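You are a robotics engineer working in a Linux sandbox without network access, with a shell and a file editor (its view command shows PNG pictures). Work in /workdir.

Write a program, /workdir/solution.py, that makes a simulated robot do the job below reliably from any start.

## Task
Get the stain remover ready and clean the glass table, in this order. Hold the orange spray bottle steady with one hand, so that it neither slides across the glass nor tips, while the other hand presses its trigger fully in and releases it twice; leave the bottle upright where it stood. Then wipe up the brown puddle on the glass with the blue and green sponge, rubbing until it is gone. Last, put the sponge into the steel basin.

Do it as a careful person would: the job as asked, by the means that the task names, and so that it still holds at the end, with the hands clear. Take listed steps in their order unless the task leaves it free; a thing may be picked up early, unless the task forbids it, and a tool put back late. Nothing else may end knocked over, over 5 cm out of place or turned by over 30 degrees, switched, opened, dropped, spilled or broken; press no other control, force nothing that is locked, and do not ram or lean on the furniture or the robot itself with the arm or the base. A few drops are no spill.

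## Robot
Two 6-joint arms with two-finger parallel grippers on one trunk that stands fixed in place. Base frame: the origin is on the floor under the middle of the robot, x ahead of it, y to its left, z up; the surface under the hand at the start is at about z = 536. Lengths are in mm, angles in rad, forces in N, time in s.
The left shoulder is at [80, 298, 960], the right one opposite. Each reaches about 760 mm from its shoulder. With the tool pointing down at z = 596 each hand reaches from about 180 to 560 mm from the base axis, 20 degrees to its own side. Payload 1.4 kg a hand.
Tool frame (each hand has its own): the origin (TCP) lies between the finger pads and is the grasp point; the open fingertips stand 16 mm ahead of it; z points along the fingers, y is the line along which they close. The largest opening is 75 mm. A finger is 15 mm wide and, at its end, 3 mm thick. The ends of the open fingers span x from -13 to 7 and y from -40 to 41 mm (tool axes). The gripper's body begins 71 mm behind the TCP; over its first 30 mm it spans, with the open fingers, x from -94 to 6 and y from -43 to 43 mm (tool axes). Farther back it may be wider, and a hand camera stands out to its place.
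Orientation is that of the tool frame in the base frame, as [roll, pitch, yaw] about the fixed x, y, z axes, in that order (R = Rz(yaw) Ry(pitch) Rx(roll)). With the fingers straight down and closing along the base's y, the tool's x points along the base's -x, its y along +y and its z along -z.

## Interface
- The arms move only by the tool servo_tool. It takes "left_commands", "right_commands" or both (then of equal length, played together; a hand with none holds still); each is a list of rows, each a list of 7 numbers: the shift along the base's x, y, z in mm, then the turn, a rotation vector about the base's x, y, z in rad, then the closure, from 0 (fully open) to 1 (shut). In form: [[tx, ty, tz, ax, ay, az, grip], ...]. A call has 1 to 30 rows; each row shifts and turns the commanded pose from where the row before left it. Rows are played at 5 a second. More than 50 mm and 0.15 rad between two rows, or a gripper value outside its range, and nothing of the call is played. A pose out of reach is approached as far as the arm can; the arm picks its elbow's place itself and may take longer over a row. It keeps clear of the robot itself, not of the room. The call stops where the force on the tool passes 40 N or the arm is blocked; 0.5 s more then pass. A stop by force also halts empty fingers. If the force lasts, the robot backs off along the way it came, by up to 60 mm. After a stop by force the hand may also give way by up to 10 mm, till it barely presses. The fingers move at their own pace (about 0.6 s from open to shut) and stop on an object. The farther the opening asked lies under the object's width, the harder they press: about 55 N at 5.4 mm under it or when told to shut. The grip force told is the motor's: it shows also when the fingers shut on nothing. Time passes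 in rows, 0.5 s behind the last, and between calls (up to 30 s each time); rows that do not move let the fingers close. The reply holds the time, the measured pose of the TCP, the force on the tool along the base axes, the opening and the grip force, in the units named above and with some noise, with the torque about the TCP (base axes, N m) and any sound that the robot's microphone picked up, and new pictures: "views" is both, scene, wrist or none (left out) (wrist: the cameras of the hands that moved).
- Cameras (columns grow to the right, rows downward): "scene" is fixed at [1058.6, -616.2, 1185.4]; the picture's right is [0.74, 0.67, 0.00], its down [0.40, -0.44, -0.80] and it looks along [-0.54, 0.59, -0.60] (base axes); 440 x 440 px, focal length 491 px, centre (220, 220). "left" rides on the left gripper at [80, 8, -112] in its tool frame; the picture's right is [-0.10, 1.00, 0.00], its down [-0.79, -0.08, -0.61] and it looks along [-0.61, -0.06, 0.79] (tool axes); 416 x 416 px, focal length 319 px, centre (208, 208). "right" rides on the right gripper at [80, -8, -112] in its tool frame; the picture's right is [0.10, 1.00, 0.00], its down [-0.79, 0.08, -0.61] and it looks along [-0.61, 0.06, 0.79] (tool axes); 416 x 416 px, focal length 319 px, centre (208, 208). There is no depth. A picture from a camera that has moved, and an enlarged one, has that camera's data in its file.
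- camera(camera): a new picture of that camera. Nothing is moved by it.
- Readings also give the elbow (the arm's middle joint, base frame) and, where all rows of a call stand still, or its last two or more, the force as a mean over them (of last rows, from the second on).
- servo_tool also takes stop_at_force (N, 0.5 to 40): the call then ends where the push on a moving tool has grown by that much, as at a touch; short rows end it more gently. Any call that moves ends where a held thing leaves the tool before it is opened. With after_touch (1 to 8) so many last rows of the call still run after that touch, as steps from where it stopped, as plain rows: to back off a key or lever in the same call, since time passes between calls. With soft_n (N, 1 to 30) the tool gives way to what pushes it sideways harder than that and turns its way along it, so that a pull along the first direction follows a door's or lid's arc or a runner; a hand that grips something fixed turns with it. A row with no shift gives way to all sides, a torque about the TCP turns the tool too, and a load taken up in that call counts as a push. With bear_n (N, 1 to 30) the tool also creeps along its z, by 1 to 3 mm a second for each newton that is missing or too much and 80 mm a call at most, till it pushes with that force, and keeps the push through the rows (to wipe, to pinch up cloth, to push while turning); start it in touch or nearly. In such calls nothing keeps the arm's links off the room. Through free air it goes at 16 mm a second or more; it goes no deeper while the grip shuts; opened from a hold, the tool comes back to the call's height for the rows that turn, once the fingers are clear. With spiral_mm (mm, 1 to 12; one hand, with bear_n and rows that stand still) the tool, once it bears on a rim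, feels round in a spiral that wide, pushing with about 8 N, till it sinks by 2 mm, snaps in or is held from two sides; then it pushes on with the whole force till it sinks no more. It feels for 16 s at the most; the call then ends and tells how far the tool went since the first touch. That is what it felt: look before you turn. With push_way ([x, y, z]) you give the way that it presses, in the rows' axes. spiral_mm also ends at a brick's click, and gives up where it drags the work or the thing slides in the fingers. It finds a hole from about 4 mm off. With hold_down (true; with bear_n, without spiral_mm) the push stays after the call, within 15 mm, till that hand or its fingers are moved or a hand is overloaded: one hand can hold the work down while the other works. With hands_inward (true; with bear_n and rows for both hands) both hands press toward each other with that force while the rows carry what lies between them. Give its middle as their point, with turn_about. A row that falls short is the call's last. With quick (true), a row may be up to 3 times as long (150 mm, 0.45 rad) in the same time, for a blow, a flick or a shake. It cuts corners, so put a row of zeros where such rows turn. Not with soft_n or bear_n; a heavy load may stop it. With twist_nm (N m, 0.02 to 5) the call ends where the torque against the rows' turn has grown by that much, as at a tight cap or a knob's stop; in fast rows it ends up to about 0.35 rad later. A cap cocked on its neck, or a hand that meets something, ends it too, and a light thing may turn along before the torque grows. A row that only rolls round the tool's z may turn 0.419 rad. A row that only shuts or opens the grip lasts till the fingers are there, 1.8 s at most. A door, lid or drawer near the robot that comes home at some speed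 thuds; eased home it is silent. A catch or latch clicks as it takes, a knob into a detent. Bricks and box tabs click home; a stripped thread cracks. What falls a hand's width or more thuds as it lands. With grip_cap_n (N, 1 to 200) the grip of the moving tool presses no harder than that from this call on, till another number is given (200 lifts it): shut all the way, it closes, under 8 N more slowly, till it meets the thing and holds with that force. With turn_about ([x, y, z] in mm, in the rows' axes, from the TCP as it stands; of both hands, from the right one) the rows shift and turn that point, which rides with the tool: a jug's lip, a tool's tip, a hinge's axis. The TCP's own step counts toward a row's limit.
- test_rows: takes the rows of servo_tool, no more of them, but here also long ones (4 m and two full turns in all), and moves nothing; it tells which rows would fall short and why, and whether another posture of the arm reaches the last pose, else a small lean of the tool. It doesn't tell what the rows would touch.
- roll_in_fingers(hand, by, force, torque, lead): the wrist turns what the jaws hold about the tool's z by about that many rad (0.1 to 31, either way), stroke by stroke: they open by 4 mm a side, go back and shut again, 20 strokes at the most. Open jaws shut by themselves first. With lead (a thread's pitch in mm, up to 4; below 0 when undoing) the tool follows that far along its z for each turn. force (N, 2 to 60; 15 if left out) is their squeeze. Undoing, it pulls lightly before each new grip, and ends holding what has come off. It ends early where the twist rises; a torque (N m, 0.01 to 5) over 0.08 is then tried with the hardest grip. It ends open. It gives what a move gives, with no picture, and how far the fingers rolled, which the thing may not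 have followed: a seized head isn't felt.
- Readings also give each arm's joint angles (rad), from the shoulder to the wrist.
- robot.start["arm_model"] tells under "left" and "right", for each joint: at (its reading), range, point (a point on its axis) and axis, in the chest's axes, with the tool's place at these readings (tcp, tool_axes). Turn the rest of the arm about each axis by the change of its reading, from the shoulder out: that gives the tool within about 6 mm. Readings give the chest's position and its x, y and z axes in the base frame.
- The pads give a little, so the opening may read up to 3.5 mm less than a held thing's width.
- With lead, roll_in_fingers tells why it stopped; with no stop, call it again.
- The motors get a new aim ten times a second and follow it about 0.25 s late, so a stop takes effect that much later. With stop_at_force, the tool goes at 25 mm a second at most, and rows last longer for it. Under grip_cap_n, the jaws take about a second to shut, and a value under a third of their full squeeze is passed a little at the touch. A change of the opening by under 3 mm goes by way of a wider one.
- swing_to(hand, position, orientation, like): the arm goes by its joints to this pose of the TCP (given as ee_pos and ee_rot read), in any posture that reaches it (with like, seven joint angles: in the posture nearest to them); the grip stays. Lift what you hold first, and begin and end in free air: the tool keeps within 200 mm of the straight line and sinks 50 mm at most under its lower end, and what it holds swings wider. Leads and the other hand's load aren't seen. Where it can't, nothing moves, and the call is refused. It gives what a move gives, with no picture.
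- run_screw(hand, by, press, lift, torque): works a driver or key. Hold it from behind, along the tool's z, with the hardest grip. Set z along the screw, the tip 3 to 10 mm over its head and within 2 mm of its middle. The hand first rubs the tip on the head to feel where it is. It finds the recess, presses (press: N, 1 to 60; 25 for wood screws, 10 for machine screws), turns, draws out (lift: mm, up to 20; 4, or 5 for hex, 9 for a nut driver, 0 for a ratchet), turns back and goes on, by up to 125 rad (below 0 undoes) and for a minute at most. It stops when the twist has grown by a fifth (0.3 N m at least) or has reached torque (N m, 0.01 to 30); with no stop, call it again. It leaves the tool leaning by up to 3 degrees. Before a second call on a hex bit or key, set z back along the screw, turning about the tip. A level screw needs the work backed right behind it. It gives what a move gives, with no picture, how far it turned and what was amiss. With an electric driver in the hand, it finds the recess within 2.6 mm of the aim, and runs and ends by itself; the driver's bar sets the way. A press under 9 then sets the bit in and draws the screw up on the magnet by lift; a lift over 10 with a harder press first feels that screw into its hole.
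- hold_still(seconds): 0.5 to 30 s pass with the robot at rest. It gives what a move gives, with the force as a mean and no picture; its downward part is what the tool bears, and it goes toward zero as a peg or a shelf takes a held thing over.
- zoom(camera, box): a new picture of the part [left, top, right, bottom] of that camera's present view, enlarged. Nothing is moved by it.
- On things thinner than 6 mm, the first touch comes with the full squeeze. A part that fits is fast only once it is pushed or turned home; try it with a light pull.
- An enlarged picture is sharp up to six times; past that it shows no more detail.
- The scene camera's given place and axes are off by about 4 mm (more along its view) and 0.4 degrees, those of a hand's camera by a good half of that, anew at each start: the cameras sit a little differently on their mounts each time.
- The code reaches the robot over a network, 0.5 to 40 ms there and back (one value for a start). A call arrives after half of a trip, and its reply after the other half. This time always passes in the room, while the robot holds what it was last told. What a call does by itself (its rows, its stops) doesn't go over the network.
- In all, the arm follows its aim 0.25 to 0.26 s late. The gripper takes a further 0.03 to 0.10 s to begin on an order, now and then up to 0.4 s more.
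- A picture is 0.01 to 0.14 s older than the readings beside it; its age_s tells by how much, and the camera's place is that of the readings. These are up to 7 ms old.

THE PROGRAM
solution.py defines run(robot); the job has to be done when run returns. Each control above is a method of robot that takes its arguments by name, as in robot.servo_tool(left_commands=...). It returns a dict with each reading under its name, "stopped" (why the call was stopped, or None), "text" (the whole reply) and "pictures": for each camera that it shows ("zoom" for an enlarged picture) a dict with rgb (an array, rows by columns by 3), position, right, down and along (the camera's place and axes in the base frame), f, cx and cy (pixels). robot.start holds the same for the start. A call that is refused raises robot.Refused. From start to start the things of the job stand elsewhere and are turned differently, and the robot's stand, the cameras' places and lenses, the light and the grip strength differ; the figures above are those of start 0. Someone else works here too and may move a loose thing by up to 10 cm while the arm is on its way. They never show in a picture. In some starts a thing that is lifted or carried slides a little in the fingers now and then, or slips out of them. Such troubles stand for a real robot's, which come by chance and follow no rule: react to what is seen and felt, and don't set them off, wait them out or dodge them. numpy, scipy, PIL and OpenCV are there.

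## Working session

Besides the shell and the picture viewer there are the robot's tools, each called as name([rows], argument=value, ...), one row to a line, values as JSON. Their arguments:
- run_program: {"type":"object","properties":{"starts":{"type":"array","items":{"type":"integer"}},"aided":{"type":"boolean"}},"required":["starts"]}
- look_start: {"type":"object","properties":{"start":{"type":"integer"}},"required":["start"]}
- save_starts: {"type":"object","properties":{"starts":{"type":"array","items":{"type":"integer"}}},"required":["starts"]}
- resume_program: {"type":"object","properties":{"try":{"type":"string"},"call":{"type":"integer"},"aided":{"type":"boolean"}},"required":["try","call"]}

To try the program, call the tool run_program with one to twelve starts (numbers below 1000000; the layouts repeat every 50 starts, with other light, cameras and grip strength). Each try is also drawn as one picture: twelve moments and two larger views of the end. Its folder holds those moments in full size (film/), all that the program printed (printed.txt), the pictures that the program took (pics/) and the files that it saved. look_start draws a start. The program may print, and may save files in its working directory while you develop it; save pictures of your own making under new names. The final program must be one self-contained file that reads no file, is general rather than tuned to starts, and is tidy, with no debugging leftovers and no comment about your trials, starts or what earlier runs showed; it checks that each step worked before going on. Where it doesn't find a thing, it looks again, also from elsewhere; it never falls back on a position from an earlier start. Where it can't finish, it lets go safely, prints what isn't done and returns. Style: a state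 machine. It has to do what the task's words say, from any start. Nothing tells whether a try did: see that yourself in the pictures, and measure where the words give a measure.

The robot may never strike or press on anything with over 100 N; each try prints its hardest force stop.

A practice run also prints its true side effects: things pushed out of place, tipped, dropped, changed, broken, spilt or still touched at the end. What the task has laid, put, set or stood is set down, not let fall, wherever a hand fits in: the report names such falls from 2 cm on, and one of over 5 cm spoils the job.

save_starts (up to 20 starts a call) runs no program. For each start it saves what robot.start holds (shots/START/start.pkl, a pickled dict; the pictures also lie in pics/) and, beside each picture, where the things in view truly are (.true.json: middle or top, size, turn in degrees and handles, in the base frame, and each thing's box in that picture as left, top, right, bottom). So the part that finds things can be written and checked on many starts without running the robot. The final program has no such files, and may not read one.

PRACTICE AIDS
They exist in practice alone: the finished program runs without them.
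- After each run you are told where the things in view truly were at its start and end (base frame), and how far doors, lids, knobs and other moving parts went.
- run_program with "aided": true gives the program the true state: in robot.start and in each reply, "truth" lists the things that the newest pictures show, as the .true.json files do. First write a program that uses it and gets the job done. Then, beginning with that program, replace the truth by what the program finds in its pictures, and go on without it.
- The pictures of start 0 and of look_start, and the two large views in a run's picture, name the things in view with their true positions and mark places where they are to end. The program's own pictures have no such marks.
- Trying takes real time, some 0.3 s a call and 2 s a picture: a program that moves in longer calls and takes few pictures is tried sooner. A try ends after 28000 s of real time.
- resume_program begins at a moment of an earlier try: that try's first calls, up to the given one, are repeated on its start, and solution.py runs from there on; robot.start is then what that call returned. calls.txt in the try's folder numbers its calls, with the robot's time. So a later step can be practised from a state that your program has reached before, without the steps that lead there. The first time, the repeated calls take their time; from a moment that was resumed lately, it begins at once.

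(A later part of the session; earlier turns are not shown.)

```bash
cd /workdir; ls -la . src dev runs | head -100; cat build.sh; cat src/00_head.py src/10_geometry.py src/20_arm.py
```

```text
.:
total 8064
drwxr-xr-x  9 agent agent    4096 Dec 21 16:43 .
drwxr-xr-x 22 root  root     4096 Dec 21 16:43 ..
drwxr-xr-x  2 agent agent    4096 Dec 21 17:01 __pycache__
-rw-r--r--  1 agent agent  319587 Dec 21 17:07 a.png
-rwxr-xr-x  1 agent agent      83 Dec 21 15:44 build.sh
drwxr-xr-x  2 agent agent    4096 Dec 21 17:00 dev
-rw-r--r--  1 agent agent 3083081 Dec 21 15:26 m0.png
-rw-r--r--  1 agent agent 3156353 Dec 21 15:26 m1.png
-rw-r--r--  1 agent agent 1593391 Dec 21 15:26 m2.png
drwxr-xr-x  2 agent agent    4096 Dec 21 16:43 pics
-rw-r--r--  1 agent agent    1113 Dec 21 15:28 rect.py
drwxr-xr-x 29 agent agent    4096 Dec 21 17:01 runs
drwxr-xr-x 32 agent agent    4096 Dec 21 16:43 shots
-rw-r--r--  1 agent agent   41941 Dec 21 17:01 solution.py
drwxr-xr-x  2 agent agent    4096 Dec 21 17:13 src
drwxr-xr-x  3 agent agent    4096 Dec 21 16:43 start0
-rw-r--r--  1 agent agent    1010 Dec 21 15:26 summ.py

dev:
total 120
drwxr-xr-x 2 agent agent  4096 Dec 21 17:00 .
drwxr-xr-x 9 agent agent  4096 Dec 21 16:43 ..
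-rw-r--r-- 1 agent agent  2930 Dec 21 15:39 aik.py
-rw-r--r-- 1 agent agent  2725 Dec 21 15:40 clear.py
-rw-r--r-- 1 agent agent   834 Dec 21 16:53 cover.py
-rw-r--r-- 1 agent agent  1290 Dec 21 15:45 exp_fric.py
-rw-r--r-- 1 agent agent  3463 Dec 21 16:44 exp_pump.py
-rw-r--r-- 1 agent agent  1290 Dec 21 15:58 exp_self.py
-rw-r--r-- 1 agent agent  2688 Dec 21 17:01 exp_wipe.py
-rw-r--r-- 1 agent agent  2196 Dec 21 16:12 fing.py
-rw-r--r-- 1 agent agent   310 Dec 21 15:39 ik0.py
-rw-r--r-- 1 agent agent  1396 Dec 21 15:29 kin.py
-rw-r--r-- 1 agent agent 39253 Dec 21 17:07 lib.py
-rw-r--r-- 1 agent agent   579 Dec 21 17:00 pics.py
-rw-r--r-- 1 agent agent  2257 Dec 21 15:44 plan0.py
-rw-r--r-- 1 agent agent  5811 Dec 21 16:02 shape.py
-rw-r--r-- 1 agent agent   600 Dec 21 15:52 showfit.py
-rw-r--r-- 1 agent agent   702 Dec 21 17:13 t.py
-rw-r--r-- 1 agent agent  1554 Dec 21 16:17 tfind.py
-rw-r--r-- 1 agent agent   774 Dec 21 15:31 u.py

runs:
total 116
drwxr-xr-x 29 agent agent 4096 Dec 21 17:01 .
drwxr-xr-x  9 agent agent 4096 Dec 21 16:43 ..
drwxr-xr-x  2 agent agent 4096 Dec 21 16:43 004_start0
drwxr-xr-x  2 agent agent 4096 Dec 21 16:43 004_start13
drwxr-xr-x  2 agent agent 4096 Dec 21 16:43 004_start18
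drwxr-xr-x  2 agent agent 4096 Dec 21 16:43 004_start23
drwxr-xr-x  2 agent agent 4096 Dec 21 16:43 005_start21
drwxr-xr-x  2 agent agent 4096 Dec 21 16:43 006_start13
drwxr-xr-x  2 agent agent 4096 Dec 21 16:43 007_start14
drwxr-xr-x  2 agent agent 4096 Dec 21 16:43 007_start19
drwxr-xr-x  2 agent agent 4096 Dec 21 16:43 007_start22
drwxr-xr-x  2 agent agent 4096 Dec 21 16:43 007_start3
drwxr-xr-x  2 agent agent 4096 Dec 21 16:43 007_start5
drwxr-xr-x  2 agent agent 4096 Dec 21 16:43 007_start9
drwxr-xr-x  2 agent agent 4096 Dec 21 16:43 008_start1
drwxr-xr-x  2 agent agent 4096 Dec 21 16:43 008_start7
drwxr-xr-x  2 agent agent 4096 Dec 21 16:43 009_start1
drwxr-xr-x  2 agent agent 4096 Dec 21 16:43 010_start14
drwxr-xr-x  2 agent agent 4096 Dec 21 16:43 011_start14
drwxr-xr-x  2 agent agent 4096 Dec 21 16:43 012_start1
drwxr-xr-x  2 agent agent 4096 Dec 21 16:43 013_start3
drwxr-xr-x  2 agent agent 4096 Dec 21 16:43 013_start6
drwxr-xr-x  4 agent agent 4096 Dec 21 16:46 014_start3
drwxr-xr-x  4 agent agent 4096 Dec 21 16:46 014_start6
drwxr-xr-x  4 agent agent 4096 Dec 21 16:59 015_start13
drwxr-xr-x  4 agent agent 4096 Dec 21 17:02 016_start13
drwxr-xr-x  4 agent agent 4096 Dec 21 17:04 016_start15
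drwxr-xr-x  4 agent agent 4096 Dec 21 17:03 016_start19
drwxr-xr-x  4 agent agent 4096 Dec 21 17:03 016_start23

src:
total 72
drwxr-xr-x 2 agent agent  4096 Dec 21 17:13 .
drwxr-xr-x 9 agent agent  4096 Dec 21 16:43 ..
-rw-r--r-- 1 agent agent   427 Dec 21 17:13 00_head.py
-rw-r--r-- 1 agent agent  2212 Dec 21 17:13 10_geometry.py
-rw-r--r-- 1 agent agent  8305 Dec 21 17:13 20_arm.py
-rw-r--r-- 1 agent agent 14744 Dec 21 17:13 30_vision.py
-rw-r--r-- 1 agent agent  6444 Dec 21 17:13 40_finding.py
-rw-r--r-- 1 agent agent  9384 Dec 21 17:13 50_motion.py
-rw-r--r-- 1 agent agent  5951 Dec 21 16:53 60_grasps.py
#!/bin/bash
cd /workdir; cat "$@" > solution.py; python3 -m py_compile solution.py
"""Prime a spray bottle with two hands, wipe up a puddle with a sponge and put the sponge into a basin.

The scene camera finds the things. Each hand then homes in with its own camera by fitting the thing's outline,
which also tells how far the soft arm lies from where it reads. The job itself is the state machine `Job`.
Lengths are in mm, angles in rad and forces in N, in the robot's base frame unless told otherwise.
"""

import collections
import enum
import functools
import itertools
from dataclasses import dataclass, replace

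import cv2
import numpy as np
from scipy.optimize import least_squares
from scipy.spatial import ConvexHull
from scipy.spatial.transform import Rotation

TABLE_Z = 536.0
X, Y, UP = np.eye(3)


# --------------------------------------------------------------------------- geometry

def pose(rotation=None, position=(0, 0, 0)):
    """A 4 x 4 rigid transform."""
    result = np.eye(4)
    if rotation is not None:
        result[:3, :3] = rotation
    result[:3, 3] = position
    return result


def turn(vector):
    return Rotation.from_rotvec(np.asarray(vector, float)).as_matrix()


def turn_between(first, second):
    """The rotation vector that takes the first pose's axes to the second's."""
    return Rotation.from_matrix(second[:3, :3] @ first[:3, :3].T).as_rotvec()


def tool_axes(z, x):
    return np.column_stack([x, np.cross(z, x), z])


def apply(transform, points):
    return np.asarray(points, float) @ transform[:3, :3].T + transform[:3, 3]


def shifted(transform, offset):
    return pose(transform[:3, :3], transform[:3, 3] + offset)


def backed(tool, distance):
    """The tool pose drawn back along its fingers."""
    return shifted(tool, -distance * tool[:3, 2])


def standing(x, y, yaw):
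    return pose(turn(yaw * UP), (x, y, TABLE_Z))


def pointing_down(position, yaw=0.0):
    return pose(turn(yaw * UP) @ tool_axes(-UP, -X), position)


def levelled(place, pivot):
    """Where a thing stands on the table, if it shows at this place to a camera that leans about the pivot."""
    upright = pose(turn(np.cross(place[:3, 2], UP)), pivot) @ shifted(place, -pivot)
    return standing(*upright[:2, 3], heading(upright))


def heading(transform):
    return np.arctan2(transform[1, 0], transform[0, 0])


def between(first, second, share):
    return pose(turn(share * turn_between(first, second)) @ first[:3, :3],
                first[:3, 3] + share * (second[:3, 3] - first[:3, 3]))


def distance(first, second):
    return float(np.linalg.norm(first[:3, 3] - second[:3, 3]))


def angle(first, second):
    return float(np.linalg.norm(turn_between(first, second)))


# --------------------------------------------------------------------------- arm model

JOINTS = [0, 1, 3, 4, 5, 6]
OPEN = 75.0


def hand_balls(opening, side):
    """Balls (x, y, z, radius) that cover a hand, in its tool frame."""
    finger = [(1, 2, 10, 7), (-4, 3, -4, 11), (-4, 6, -26, 12), (-26, 6, -28, 12),
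              (-8, 14, -55, 17), (-42, 14, -56, 17), (-78, 14, -62, 17)]
    balls = [(x, s * (opening / 2 + y), z, r) for x, y, z, r in finger for s in (-1, 1)]
    balls += [(x, y, -82, 20) for x in (-12, -44, -76) for y in (-25, 25)]
    balls += [(-44, 0, -115, 32), (-82, 0, -104, 18), (-44, 0, -160, 35),
              (15, 0, -128, 10), (48, 4 * side, -127, 12), (85, 8 * side, -126, 19)]
    return np.array(balls, float)


class Arm:
    """Closed-form kinematics of one arm: base yaw, three pitch joints, wrist yaw and roll."""

    UPPER, FORE, FORE_BEND = 264.0, 252.2, np.arctan2(60, 245)
    SHOULDER, LINK, WRIST = 20.0, 74.0, np.array([-44.0, 0.0, -166.3])

    def __init__(self, start, name):
        model = start["arm_model"][name]
        self.side = 1 if name == "left" else -1
        self.low, self.high = np.array(model["range"])[JOINTS].T
        self.root = np.array(start["chest position"]) + [*model["point"][0][:2], 0.0]

    def solve(self, tool):
        """The joint angles for a tool pose, and the room (rad) left to limits and full stretch."""
        x, z = tool[:3, 0], tool[:3, 2]
        wrist = apply(tool, self.WRIST) - self.root
        azimuth = np.arctan2(wrist[1], wrist[0])
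        out = np.array([np.cos(azimuth), np.sin(azimuth), 0.0])
        pitch = np.arctan2(-z[2], z @ out)
        yaw = np.arcsin(np.clip(z[1] * out[0] - z[0] * out[1], -1, 1))
        reach = np.hypot(wrist[0], wrist[1]) - self.SHOULDER - self.LINK * np.cos(pitch)
        rise = wrist[2] + self.LINK * np.sin(pitch)
        span = np.hypot(reach, rise)
        a, b = self.UPPER, self.FORE
        shoulder = np.pi / 2 - np.arctan2(rise, reach) - np.arccos(
            np.clip((a * a + span * span - b * b) / (2 * a * span), -1, 1))
        elbow = self.FORE_BEND + np.arccos(np.clip((span * span - a * a - b * b) / (2 * a * b), -1, 1))
        under = -np.sin(pitch) * out - np.cos(pitch) * UP
        roll = np.arctan2(np.cross(under, x) @ z, under @ x)
        q = np.array([-self.side * azimuth, shoulder, elbow, pitch - shoulder - elbow + np.pi / 2,
                      np.pi / 2 + self.side * yaw, -self.side * roll])
        room = min((q - self.low).min(), (self.high - q).min(), (a + b - span) / 100, 1.45 - abs(yaw))
        return q, room

    def nearest(self, tool):
        """The joint angles for a tool pose, which may lean a little at the edge of the reach; else None."""
        q, room = self.solve(tool)
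        if room > 0.01:
            return q

        def misfit(trial):
            reached = self.tool(trial)
            return np.concatenate([reached[:3, 3] - tool[:3, 3], 40 * turn_between(reached, tool)])

        low, high = self.low + 0.01, self.high - 0.01
        low[2] = self.FORE_BEND + 0.13
        fit = least_squares(misfit, np.clip(q, low, high), bounds=(low, high))
        return fit.x if np.linalg.norm(fit.fun) < 4 else None

    def chain(self, q):
        """The tool pose, and the shoulder, elbow, forearm corner, wrist motors as points."""
        azimuth = -self.side * q[0]
        out = np.array([np.cos(azimuth), np.sin(azimuth), 0.0])
        left = np.array([-out[1], out[0], 0.0])

        def along(pitch):
            return np.cos(pitch) * out - np.sin(pitch) * UP

        fore = q[1] + q[2] - np.pi / 2
        pitch, yaw, roll = fore + q[3], self.side * (q[4] - np.pi / 2), -self.side * q[5]
        shoulder = self.root + self.SHOULDER * out
        elbow = shoulder + self.UPPER * along(q[1] - np.pi / 2)
        bend = elbow + self.FORE * along(fore - self.FORE_BEND)
        wrist = bend + self.LINK * along(pitch)
        z, under = np.cos(yaw) * along(pitch) + np.sin(yaw) * left, along(pitch + np.pi / 2)
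        axes = tool_axes(z, np.cos(roll) * under + np.sin(roll) * np.cross(z, under))
        corner = bend - 200 * along(fore)
        return pose(axes, wrist - axes @ self.WRIST), (shoulder, elbow, corner, bend, wrist - 40 * under)

    def tool(self, q):
        return self.chain(q)[0]

    def balls(self, q, opening=OPEN, load=None):
        """Balls that cover the hand, what it holds (given in the tool frame) and the links."""
        tool, (shoulder, elbow, corner, bend, motor) = self.chain(q)
        hand = hand_balls(opening, self.side)
        if load is not None:
            hand = np.vstack([hand, load])
        links = [(*motor, 40), (*bend, 46), (*elbow, 52)]
        links += [(*(bend + s * (corner - bend)), 40) for s in (0.25, 0.5, 0.75, 1.0)]
        links += [(*(elbow + s * (shoulder - elbow)), 48) for s in (0.25, 0.5)]
        return np.vstack([placed(tool, hand), links])


def placed(transform, balls):
    return np.column_stack([apply(transform, balls[:, :3]), balls[:, 3]])


def gaps(balls, obstacles):
    """How far each obstacle ball is from the nearest of these balls."""
    apart = np.linalg.norm(balls[:, None, :3] - obstacles[None, :, :3], axis=2)
    return (apart - balls[:, None, 3]).min(0) - obstacles[:, 3]


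def clearances(balls, obstacles):
    """The room to each obstacle ball, and then to the table, its sides and the robot's chest and column."""
    centres, radii = balls[:, :3], balls[:, 3]
    table = centres[:, 2] - TABLE_Z
    sides = 560 - np.abs(centres[:, 1])
    chest = np.linalg.norm(np.maximum(np.abs(centres - (20, 0, 838)) - (150, 430, 38), 0), axis=1)
    column = np.hypot(centres[:, 0], centres[:, 1]) - 85
    return np.concatenate([gaps(balls, obstacles), [(room - radii).min() for room in (table, sides, chest, column)]])


def unblocked(eye, points, balls):
    """Which points show from the eye past these balls."""
    rays, centres = points - eye, balls[:, :3] - eye
    outside = np.linalg.norm(centres, axis=1) > balls[:, 3] + 5
    shares = np.clip(rays @ centres.T / (rays ** 2).sum(1)[:, None], 0, 1)
    misses = np.linalg.norm(shares[..., None] * rays[:, None] - centres, axis=2)
    return ~((misses < balls[:, 3]) & outside).any(1)


def plan_route(arm, begin, end, obstacles, opening, load, margin=25.0):
    """Joint angles in small steps from begin to end that keep clear of the obstacles, or None.

    An obstacle that is nearer than the margin to an end of the route may be that near close to this end.
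    """
    def clearance(q):
        return clearances(arm.balls(q, opening, load), obstacles)

    def leg(first, second):
        steps = int(np.abs(second - first).max() / 0.04) + 1
        return [first + (second - first) * k / steps for k in range(1, steps + 1)]

    ends = [(arm.tool(q), clearance(q)) for q in (begin, end)]

    def is_clear(q):
        tool = arm.tool(q)
        needed = np.min([room - 2 + 0.15 * distance(tool, at) for at, room in ends], axis=0)
        return (clearance(q) >= np.minimum(needed, margin)).all()

    def raised(tool, height):
        for inward in (0, 40, 80):
            toward = (arm.root - tool[:3, 3]) * [1, 1, 0]
            q, room = arm.solve(shifted(tool, height * UP + inward * toward / np.linalg.norm(toward)))
            if room > 0.03:
                return [q]
        return []

    def detours():
        yield []
        for first, second in ((0, 60), (60, 0), (60, 60), (0, 130), (130, 0), (130, 130), (220, 220), (300, 300)):
            yield [q for (at, _), height in zip(ends, (first, second)) if height for q in raised(at, height)]
        chance = np.random.default_rng(0)
        for attempt in range(400):
            spread = 0.2 + attempt / 600
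            shares = [0.5] if attempt % 2 else [0.25, 0.75]
            yield [np.clip(begin + s * (end - begin) + chance.normal(0, spread, 6), arm.low + 0.15, arm.high - 0.15)
                   for s in shares]

    for stops in detours():
        if any(arm.solve(arm.tool(q))[1] < 0.02 or not is_clear(q) for q in stops):
            continue
        path = [q for a, b in itertools.pairwise([begin, *stops, end]) for q in leg(a, b)]
        if all(is_clear(q) for q in path[::2]) and all(is_clear(q) for q in path[1::2]):
            return path
    return None
```

```bash
cd /workdir; cat src/30_vision.py src/40_finding.py
```

```text
# --------------------------------------------------------------------------- pictures

class Camera:
    """A pinhole camera; its place has the picture's right, its down and the line of sight as axes."""

    def __init__(self, picture):
        axes = np.array([picture["right"], picture["down"], picture["along"]], float).T
        self.place = pose(axes, picture["position"])
        self.focal = picture["f"]
        self.centre = np.array([picture["cx"], picture["cy"]], float)
        self.size = np.array(np.shape(picture["rgb"])[1::-1])

    @property
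    def origin(self):
        return self.place[:3, 3]

    @property
    def axes(self):
        return self.place[:3, :3].T

    def depth(self, points):
        return (np.asarray(points, float) - self.origin) @ self.axes[2]

    def project(self, points):
        local = (np.asarray(points, float) - self.origin) @ self.axes.T
        return self.centre + self.focal * local[..., :2] / np.maximum(local[..., 2:], 1.0)

    def on_level(self, pixel, height):
        ray = np.append((pixel - self.centre) / self.focal, 1.0) @ self.axes
        return self.origin + ray * (height - self.origin[2]) / ray[2]

    def would_show(self, points, balls):
        pixels = self.project(points)
        return ((pixels > 12) & (pixels < self.size - 12)).all(1) & unblocked(self.origin, points, balls)


class View(Camera):
    """One picture with its camera; `seen` is zero where something known hides the room."""

    def __init__(self, picture):
        super().__init__(picture)
        self.colour = cv2.GaussianBlur(np.asarray(picture["rgb"], np.float32), (0, 0), 0.8)
        self.seen = np.ones(self.colour.shape[:2], np.float32)
        red, green, blue = cv2.split(self.colour)
        self.tints = {
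            "orange": ramp(excess(red, green), 0.10, 0.22),
            "blue-green": ramp(excess(np.maximum(green, blue), red), 0.09, 0.20),
            "dark": 4 * ramp(-np.log(red + green + blue + 30), -7.0, -3.4),
        }

    def shows(self, points):
        return (self.sample(self.seen, self.project(points)) > 0.99) & (self.depth(points) > 20)

    def sample(self, image, pixels):
        """The image at these pixels (any array of pairs); zero outside it."""
        flat = (np.asarray(pixels).reshape(-1, 2) - 0.5).astype(np.float32)
        count, width = len(flat), 1024
        grid = np.resize(flat, (count // width + 1, width, 2))
        values = cv2.remap(image, grid, None, cv2.INTER_LINEAR).reshape(-1, *image.shape[2:])
        return values[:count].reshape(np.shape(pixels)[:-1] + image.shape[2:])

    def hull(self, points):
        pixels = self.project(points)
        index = cv2.convexHull(pixels.astype(np.float32), returnPoints=False)[:, 0]
        return index, pixels[index]

    def paint(self, canvas, points, value):
        corners = np.clip(self.hull(points)[1] - 0.5, -20000, 20000)
        cv2.fillConvexPoly(canvas, np.round(corners * 16).astype(np.int32), value, cv2.LINE_8, 4)

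    def hide(self, place, solids, margin):
        """Marks what these convex solids cover, and a margin (rad) around it, as not seen."""
        hidden = np.zeros(self.seen.shape, np.uint8)
        for corners in solids:
            if self.depth(apply(place, corners)).min() > 5:
                self.paint(hidden, apply(place, corners), 1)
        self.seen[grown(hidden, margin * self.focal) > 0] = 0

    def hide_balls(self, balls):
        for *centre, radius in balls:
            depth = self.depth(centre)
            if depth > radius + 5:
                pixel = np.round(self.project(centre)).astype(int)
                cv2.circle(self.seen, tuple(map(int, pixel)), int(self.focal * (radius + 4) / depth), 0, -1)


def grown(mask, radius):
    return cv2.dilate(mask, disc(radius))


def disc(radius):
    return cv2.getStructuringElement(cv2.MORPH_ELLIPSE, (2 * int(radius) + 1,) * 2)


def excess(first, second):
    return (first - second) / (first + second + 12)


def ramp(values, low, high):
    return np.clip((values - low) / (high - low), 0, 1).astype(np.float32)


def hand_solids(opening):
    """Convex pieces of the fingers and the palm, in the tool frame."""
    levels = [(16, -5, 0, 3), (-20, -35, 2, 8), (-40, -55, 3, 17), (-58, -94, 4, 27), (-72, -94, 4, 27)]
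    solids = [np.array([(x, s * (opening / 2 + y), z) for z, far, inner, outer in pair
                        for x in (far, 7) for y in (inner, outer)], float)
              for pair in itertools.pairwise(levels) for s in (-1, 1)]
    return solids + [np.array(list(itertools.product((-94, 7), (-66, 66), (-64, -92))), float)]


# --------------------------------------------------------------------------- shapes and their fit

def ring(z, a, b, power=2.0, count=32):
    steps = np.linspace(0, 2 * np.pi, count, endpoint=False)
    cos, sin = np.cos(steps), np.sin(steps)
    return np.column_stack([a * np.sign(cos) * np.abs(cos) ** (2 / power),
                            b * np.sign(sin) * np.abs(sin) ** (2 / power), np.full(count, float(z))])


def tube(radius, low, high):
    return np.vstack([ring(low, radius, radius, count=24), ring(high, radius, radius, count=24)])


def slab(profile, half_width):
    return np.array([(x, y, z) for x, z in profile for y in (-half_width, half_width)], float)


def rounded_slab(profile, half_width, radius):
    profile = np.array(profile, float)
    edges = np.roll(profile, -1, 0) - profile
    after = np.column_stack([-edges[:, 1], edges[:, 0]]) / np.linalg.norm(edges, axis=1)[:, None]
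    after *= np.sign((profile.mean(0) - profile[0]) @ after[0])
    before = np.roll(after, 1, 0)
    inward = (after + before) / (1 + (after * before).sum(1))[:, None]
    return np.vstack([slab(profile + a * radius * inward, half_width - b * radius)
                      for a, b in ((0, 1), (0.3, 0.3), (1, 0))])


@dataclass
class Shape:
    """A thing as convex parts (tinted or not, corners), standing on its origin.

    `girths` are (half width surely inside, half width surely outside, height) and `period` is the turn after
    which it looks the same. The first `lower` parts lie behind the untinted ones when it is seen from above.
    """

    parts: list
    tint: str
    middle: tuple
    balls: np.ndarray = None
    girths: tuple = ()
    period: float = 2 * np.pi
    lower: int = 0

    @property
    def solids(self):
        return [corners for _, corners in self.parts]

    @property
    def size(self):
        return np.ptp(np.vstack(self.solids), axis=0)


def bottle_shape():
    """The spray bottle, with its nozzle toward +x."""
    body = np.vstack([ring(0, 39, 24.4, 2.6), ring(3.5, 40.8, 25.9, 2.6), ring(74, 40.8, 25.9, 2.6),
                      ring(83.5, 39.5, 23, 2.7), ring(126.5, 17.5, 16.6, 2.3), ring(136.3, 13.5, 13.5)])
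    orange = [body, tube(13.5, 135, 163), tube(16.4, 161.7, 179.5), tube(11.2, 179, 195),
              slab([(44, 206), (57.5, 206), (57.5, 220.6), (44, 220.6)], 7.4),
              slab([(30, 202), (39.4, 202), (46.6, 174.5), (39.7, 174.5)], 6.1),
              slab([(38.5, 155), (43.6, 155), (46.6, 174.5), (39.7, 174.5)], 6.1)]
    crown = [(-19.7, 188.7), (-32, 213.1), (-23.7, 220.1)]
    head = [rounded_slab(crown + [(43.5, 223.7), (43.5, 202.4), (14.2, 192.8)], 12, 2.6),
            rounded_slab([(-19.7, 188.7), (-33.8, 178.4), (-40.1, 183.6)] + crown[1:], 12, 2.6)]
    balls = [(x, 0, z, 29) for x in (-15, 15) for z in (18, 45, 72)]
    balls += [(0, 0, 102, 29), (0, 0, 135, 17), (0, 0, 168, 18), (42, 0, 165, 11), (38, 0, 190, 12),
              (-30, 0, 192, 16), (-18, 0, 208, 18), (5, 0, 208, 19), (28, 0, 211, 18), (48, 0, 213, 13)]
    return Shape([(True, part) for part in orange] + [(False, part) for part in head],
                 "orange", (0, 0, 150), np.array(balls, float),
                 girths=((18, 55, 10), (18, 55, 50), (16, 52, 80), (12, 45, 100), (8, 36, 120), (6, 30, 145)), lower=3)


def block(length, width, height):
    """The sponge, lying on a face of this length and width."""
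    corner = np.linspace(0, np.pi / 2, 5)
    solid = np.array([(a * (length / 2 - 7 + radius * np.cos(t)), b * (width / 2 - 7 + radius * np.sin(t)), z)
                      for z, radius in ((0, 6), (2, 7), (height - 2, 7), (height, 6))
                      for a in (-1, 1) for b in (-1, 1) for t in corner])
    balls = list(itertools.product(*(np.linspace(15 - size / 2, size / 2 - 15, round(size / 30)) + shift
                                     for size, shift in ((length, 0), (width, 0), (height, height / 2))), [19]))
    return Shape([(True, solid)], "blue-green", (0, 0, height / 2), np.array(balls, float),
                 girths=tuple((width / 3, 66, z) for z in (0, height / 2, height)), period=np.pi)


def fingers_shape(opening):
    """The ends of both fingers, in the tool frame."""
    levels = [(14.9, -3.1, 6, 0, 2.1), (13, -6.9, 7, 0, 2.3), (-8, -25.1, 7, 0.6, 5.8), (-28, -42, 7, 2, 12.1)]
    return Shape([(True, np.array([(x, s * (opening / 2 + y), z) for z, far, near, inner, outer in pair
                                   for x in (far, near) for y in (inner, outer)], float))
                  for pair in itertools.pairwise(levels) for s in (-1, 1)], "dark", (0, 0, 0))


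BOTTLE = bottle_shape()
SPONGES = [block(90, 60, 32), block(90, 32, 60)]
BASIN_RADIUS, BASIN_HEIGHT, BASIN_FLOOR = 120.0, 77.0, 3.0
BASIN_SOLID = np.vstack([ring(0, 88, 88), ring(BASIN_HEIGHT, 125, 125)])
BASIN_BALLS = np.array([(*point, 9) for z, radius in ((BASIN_HEIGHT - 6, 116), (48, 106), (22, 94))
                        for point in ring(z, radius, radius, count=36)])


def silhouette(view, place, parts):
    mask = np.zeros(view.seen.shape, np.uint8)
    for _, corners in parts:
        view.paint(mask, apply(place, corners), 1)
    return mask.astype(np.float32)


def outline(shape, view, place, spacing=4.0):
    """Points of the shape (own frame) on its visible outline, their normals in the picture, and their kind.

    The kind is 1 where the tint lies inside, -1 where it lies outside and 0 for an edge without it.
    """
    points, normals, tinted = [], [], []
    for tint, corners in shape.parts:
        index, pixels = view.hull(apply(place, corners))
        edges = np.roll(pixels, -1, 0) - pixels
        lengths = np.linalg.norm(edges, axis=1) + 1e-9
        marks = np.concatenate([[0], np.cumsum(lengths)])
        along = np.arange(spacing / 2, marks[-1], max(spacing, marks[-1] / 400))
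        k = np.searchsorted(marks, along, "right") - 1
        share = ((along - marks[k]) / lengths[k])[:, None]
        points.append(corners[index[k]] * (1 - share) + corners[np.roll(index, -1)[k]] * share)
        normals.append(np.column_stack([edges[k, 1], -edges[k, 0]]) / lengths[k, None])
        tinted.append(np.full(len(k), tint))
    points, normals, tinted = np.vstack(points), np.vstack(normals), np.concatenate(tinted)
    probes = view.project(apply(place, points))[:, None] + np.array([-4, 2.5, 5])[:, None] * normals[:, None]

    def beside(parts):
        return view.sample(silhouette(view, place, parts), probes[:, 1:])

    keep, kinds = beside(shape.parts).max(1) < 0.3, tinted.astype(int)
    lower, upper = shape.parts[:shape.lower], shape.parts[shape.lower:]
    if lower and apply(np.linalg.inv(place), view.origin)[2] > points[:, 2].max():
        over = ~tinted & (beside(lower).min(1) > 0.7) & (beside(upper).max(1) < 0.3)
        keep, kinds[over] = keep | over, -1
    keep &= view.sample(view.seen, probes).min(1) > 0.99
    return points[keep], normals[keep], kinds[keep]


def find_edges(view, tint, pixels, normals, kinds, reach):
    """How far along each normal the picture's edge lies, and how sure that is."""
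    steps = np.arange(-reach - 2, reach + 2.1, 0.5)
    line = pixels[:, None] + steps[None, :, None] * normals[:, None]
    tone, colour = view.sample(view.tints[tint], line), view.sample(view.colour, line)
    seen = view.sample(view.seen, line) > 0.99
    contrast = np.linalg.norm(colour[:, 2:-6] - colour[:, 6:-2], axis=2) / 60
    drop = np.clip(kinds[:, None] * (tone[:, :-8] - tone[:, 8:]), 0, 1) * np.sqrt(contrast)
    strength = np.where(kinds[:, None] != 0, drop, contrast) * (seen[:, :-8] & seen[:, 8:])
    strength *= np.exp(-0.5 * (steps[4:-4] / reach) ** 2)
    best = strength.max(1)
    return steps[4:-4][strength.argmax(1)], np.clip(2 * best, 0, 1) * (best > 0.08)


def fit_shape(shape, view, guess, spread, reaches=(20, 14, 10, 7, 5, 4, 3, 3)):
    """Moves the guess till the shape's outline lies on the picture's edges.

    `spread` tells how far the guess may be off: three shifts (mm) and three turns (rad).
    Gives the place and the share of the tinted outline that was found there.
    """
    pivot = apply(guess, shape.middle)
    state = np.zeros(6)

    def moved(change):
        rotation = turn(change[3:])
        return pose(rotation, pivot + change[:3] - rotation @ pivot) @ guess

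    found = 0.0
    for reach in reaches:
        place = moved(state * spread)
        points, normals, kinds = outline(shape, view, place)
        tinted = kinds != 0
        if tinted.sum() < 15:
            return guess, 0.0
        pixels = view.project(apply(place, points))
        offsets, weights = find_edges(view, shape.tint, pixels, normals, kinds, reach)
        found = float(np.mean(((np.abs(offsets) < 2) & (weights > 0))[tinted]))
        weights = weights * np.where(tinted, 1.0, 0.7 * (reach <= 10))
        targets, scale = pixels + offsets[:, None] * normals, max(1.0, reach / 4)

        def misfit(trial):
            error = ((view.project(apply(moved(trial * spread), points)) - targets) * normals).sum(1) / scale
            return np.concatenate([0.5 * weights * error / (1 + error ** 2) ** 0.4, trial])

        state = least_squares(misfit, state, max_nfev=8).x
    return moved(state * spread), found


def slide_onto(shape, view, guess, reach):
    """The guess shifted across the view, by up to `reach` pixels, onto the shape's tint."""
    small = 2
    mask = silhouette(view, guess, [part for part in shape.parts if part[0]])
    pattern = mask - 0.6 * cv2.dilate(mask, np.ones((25, 25), np.uint8)) * (1 - mask)
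    image = (view.tints[shape.tint] - 0.25) * view.seen
    pattern, image = (cv2.resize(a, None, fx=1 / small, fy=1 / small, interpolation=cv2.INTER_AREA)
                      for a in (pattern, image))
    pad = int(reach / small)
    scores = cv2.matchTemplate(cv2.copyMakeBorder(image, pad, pad, pad, pad, cv2.BORDER_CONSTANT), pattern,
                               cv2.TM_CCORR)
    offset = (np.array(cv2.minMaxLoc(scores)[3]) - pad) * small
    depth = view.depth(apply(guess, shape.middle))
    return shifted(guess, offset * depth / view.focal @ view.axes[:2])


# --------------------------------------------------------------------------- finding things

AREA = np.array([[150.0, -560.0], [900.0, 600.0]])


def level_grid(height, step):
    """Points over the work area, as rows along y and columns along x."""
    xs, ys = np.meshgrid(*(np.arange(low, high, step) for low, high in AREA.T))
    return np.dstack([xs, ys, np.full(xs.shape, height)])


def peaks(scores, points, count, apart):
    """The best points that lie at least so far apart, with their scores."""
    scores, points = scores.ravel().copy(), points.reshape(-1, 3)
    for _ in range(count):
        best = scores.argmax()
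        yield points[best], float(scores[best])
        scores[np.linalg.norm(points - points[best], axis=1) < apart] = -np.inf


def likely_spots(shape, view):
    """Places on the table where a patch of the shape's tint and size stands out."""
    grid = level_grid(TABLE_Z, 8.0)
    sideways = np.cross(grid - view.origin, UP)
    sideways /= np.linalg.norm(sideways, axis=2, keepdims=True) + 1e-9

    def tint(marks):
        points = np.stack([grid + side * sideways + height * UP for side, height in marks])
        return view.sample(view.tints[shape.tint] * view.seen, view.project(points)).mean(0)

    inside = [(side * near, height) for near, _, height in shape.girths for side in (-1, 0, 1)]
    outside = [(side * far, height) for _, far, height in shape.girths for side in (-1, 1)]
    return [spot for spot, score in peaks(tint(inside) - tint(outside), grid, 3, 70) if score > 0.25]


def cover(shape, view, place):
    """How well the tinted parts and the tint close to them cover each other, from 0 to 1."""
    mask = silhouette(view, place, [part for part in shape.parts if part[0]])
    grow = 2 * int(15 * view.focal / max(view.depth(place[:3, 3]), 50)) + 1
    near = cv2.dilate(mask, np.ones((grow, grow), np.uint8)) * view.seen
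    tint = view.tints[shape.tint]
    return float((tint * mask * near).sum() / (np.maximum(tint, mask) * near).sum().clip(1))


def fit_on_table(shape, view, spot, lean):
    """The shape's best place near the spot, and how well it fits, if the camera may be off by `lean`."""
    guesses = []
    for yaw in np.arange(0, shape.period, np.pi / 8):
        guess = standing(*spot[:2], yaw)
        reach = 35 * view.focal / view.depth(guess[:3, 3])
        middle = apply(slide_onto(shape, view, guess, reach), shape.middle)
        guesses.append(standing(*view.on_level(view.project(middle), TABLE_Z + shape.middle[2])[:2], yaw))
    guesses.sort(key=lambda guess: -cover(shape, view, guess))
    spread = np.array([12, 12, 4 + 100 * lean, lean, lean, 0.3])
    fits = [fit_shape(shape, view, guess, spread, (14, 10, 7, 5, 4, 3)) for guess in guesses[:len(guesses) // 3 + 1]]
    return max(((place, (found + cover(shape, view, place)) / 2) for place, found in fits), key=lambda fit: fit[1])


def find_rim(view):
    """The basin's place, and how well the part of its rim that is in view shows."""
    step = 2.0
    grid = level_grid(TABLE_Z + BASIN_HEIGHT, step)
    image = np.log(view.sample(view.colour.mean(2), view.project(grid)) + 12)
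    seen = cv2.erode(view.shows(grid).astype(np.float32), disc(2))
    slope = (cv2.Sobel(image, cv2.CV_32F, 1, 0) + 1j * cv2.Sobel(image, cv2.CV_32F, 0, 1)) / 8
    edges = seen * slope ** 2 / (np.abs(slope) ** 2 + 0.012 ** 2)
    span = np.arange(-BASIN_RADIUS - 12, BASIN_RADIUS + 12.1, step)
    offsets = span[None, :] + 1j * span[:, None]
    band = np.exp(-0.5 * ((np.abs(offsets) - BASIN_RADIUS) / 2.5) ** 2)
    radial = band * np.exp(2j * np.angle(offsets))

    def along_rim(values, weights):
        return cv2.filter2D(values.astype(np.float32), -1, (weights / band.sum()).astype(np.float32),
                            borderType=cv2.BORDER_CONSTANT)

    scores = along_rim(edges.real, radial.real) + along_rim(edges.imag, radial.imag)
    middle, score = next(peaks(scores / np.maximum(along_rim(seen, band), 0.5), grid, 1, 0))
    return standing(*middle[:2], 0), score


class Stains:
    """A map of the table's level, put together from several views: what has been seen, and what is brown."""

    CELL = 2.0
    GRID = level_grid(TABLE_Z, CELL)

    def __init__(self):
        self.seen = np.zeros(self.GRID.shape[:2], bool)
        self.brown = np.zeros_like(self.seen)

    def add(self, view):
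        rays = self.GRID - view.origin
        seen = view.shows(self.GRID) & (-rays[..., 2] > 0.4 * np.linalg.norm(rays, axis=2))
        red, _, blue = cv2.split(view.sample(view.colour, view.project(self.GRID)))
        tone = cv2.GaussianBlur(np.log((red + 8) / (blue + 8)), (0, 0), 0.7)
        glass = seen & (np.abs(tone) < 0.25)
        if glass.any():
            self.brown |= seen & ~self.widened(self.seen, -6) & (tone > np.median(tone[glass]) + 0.2)
            self.seen |= self.widened(seen, -2)

    def widened(self, cells, by):
        change = cv2.dilate if by > 0 else cv2.erode
        return change(cells.astype(np.uint8), disc(abs(by) / self.CELL)) > 0

    def patches(self, cells, least):
        count, labels, stats, _ = cv2.connectedComponentsWithStats(cells.astype(np.uint8))
        return [labels == k for k in range(1, count) if stats[k, cv2.CC_STAT_AREA] * self.CELL ** 2 >= least]

    def puddle(self):
        """The thickest compact brown patch with clean glass around it (or None), and whether it is a whole puddle."""
        def thickness(patch):
            return cv2.distanceTransform(patch.astype(np.uint8), cv2.DIST_L2, 3).max() * self.CELL

        def stands_alone(patch):
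            around = self.widened(patch, 20) & ~self.widened(patch, 6) & self.seen
            return np.ptp(self.GRID[patch], axis=0).max() < 180 and self.brown[around].sum() < 0.15 * around.sum()

        filled = self.widened(self.widened(self.brown, 3), -3)
        patches = [patch for patch in self.patches(filled, 300) if stands_alone(patch)]
        whole = [patch for patch in patches if thickness(patch) > 22 and self.seen[self.widened(patch, 6)].all()]
        return max(whole or patches, key=thickness, default=None), bool(whole)

    def remains(self, region):
        """The points of the brown patches that lie mostly in the region."""
        patches = [patch for patch in self.patches(self.brown & self.widened(region, 70), 8)
                   if region[patch].mean() > 0.6]
        return self.GRID[np.any([np.zeros_like(region), *patches], axis=0)]
```

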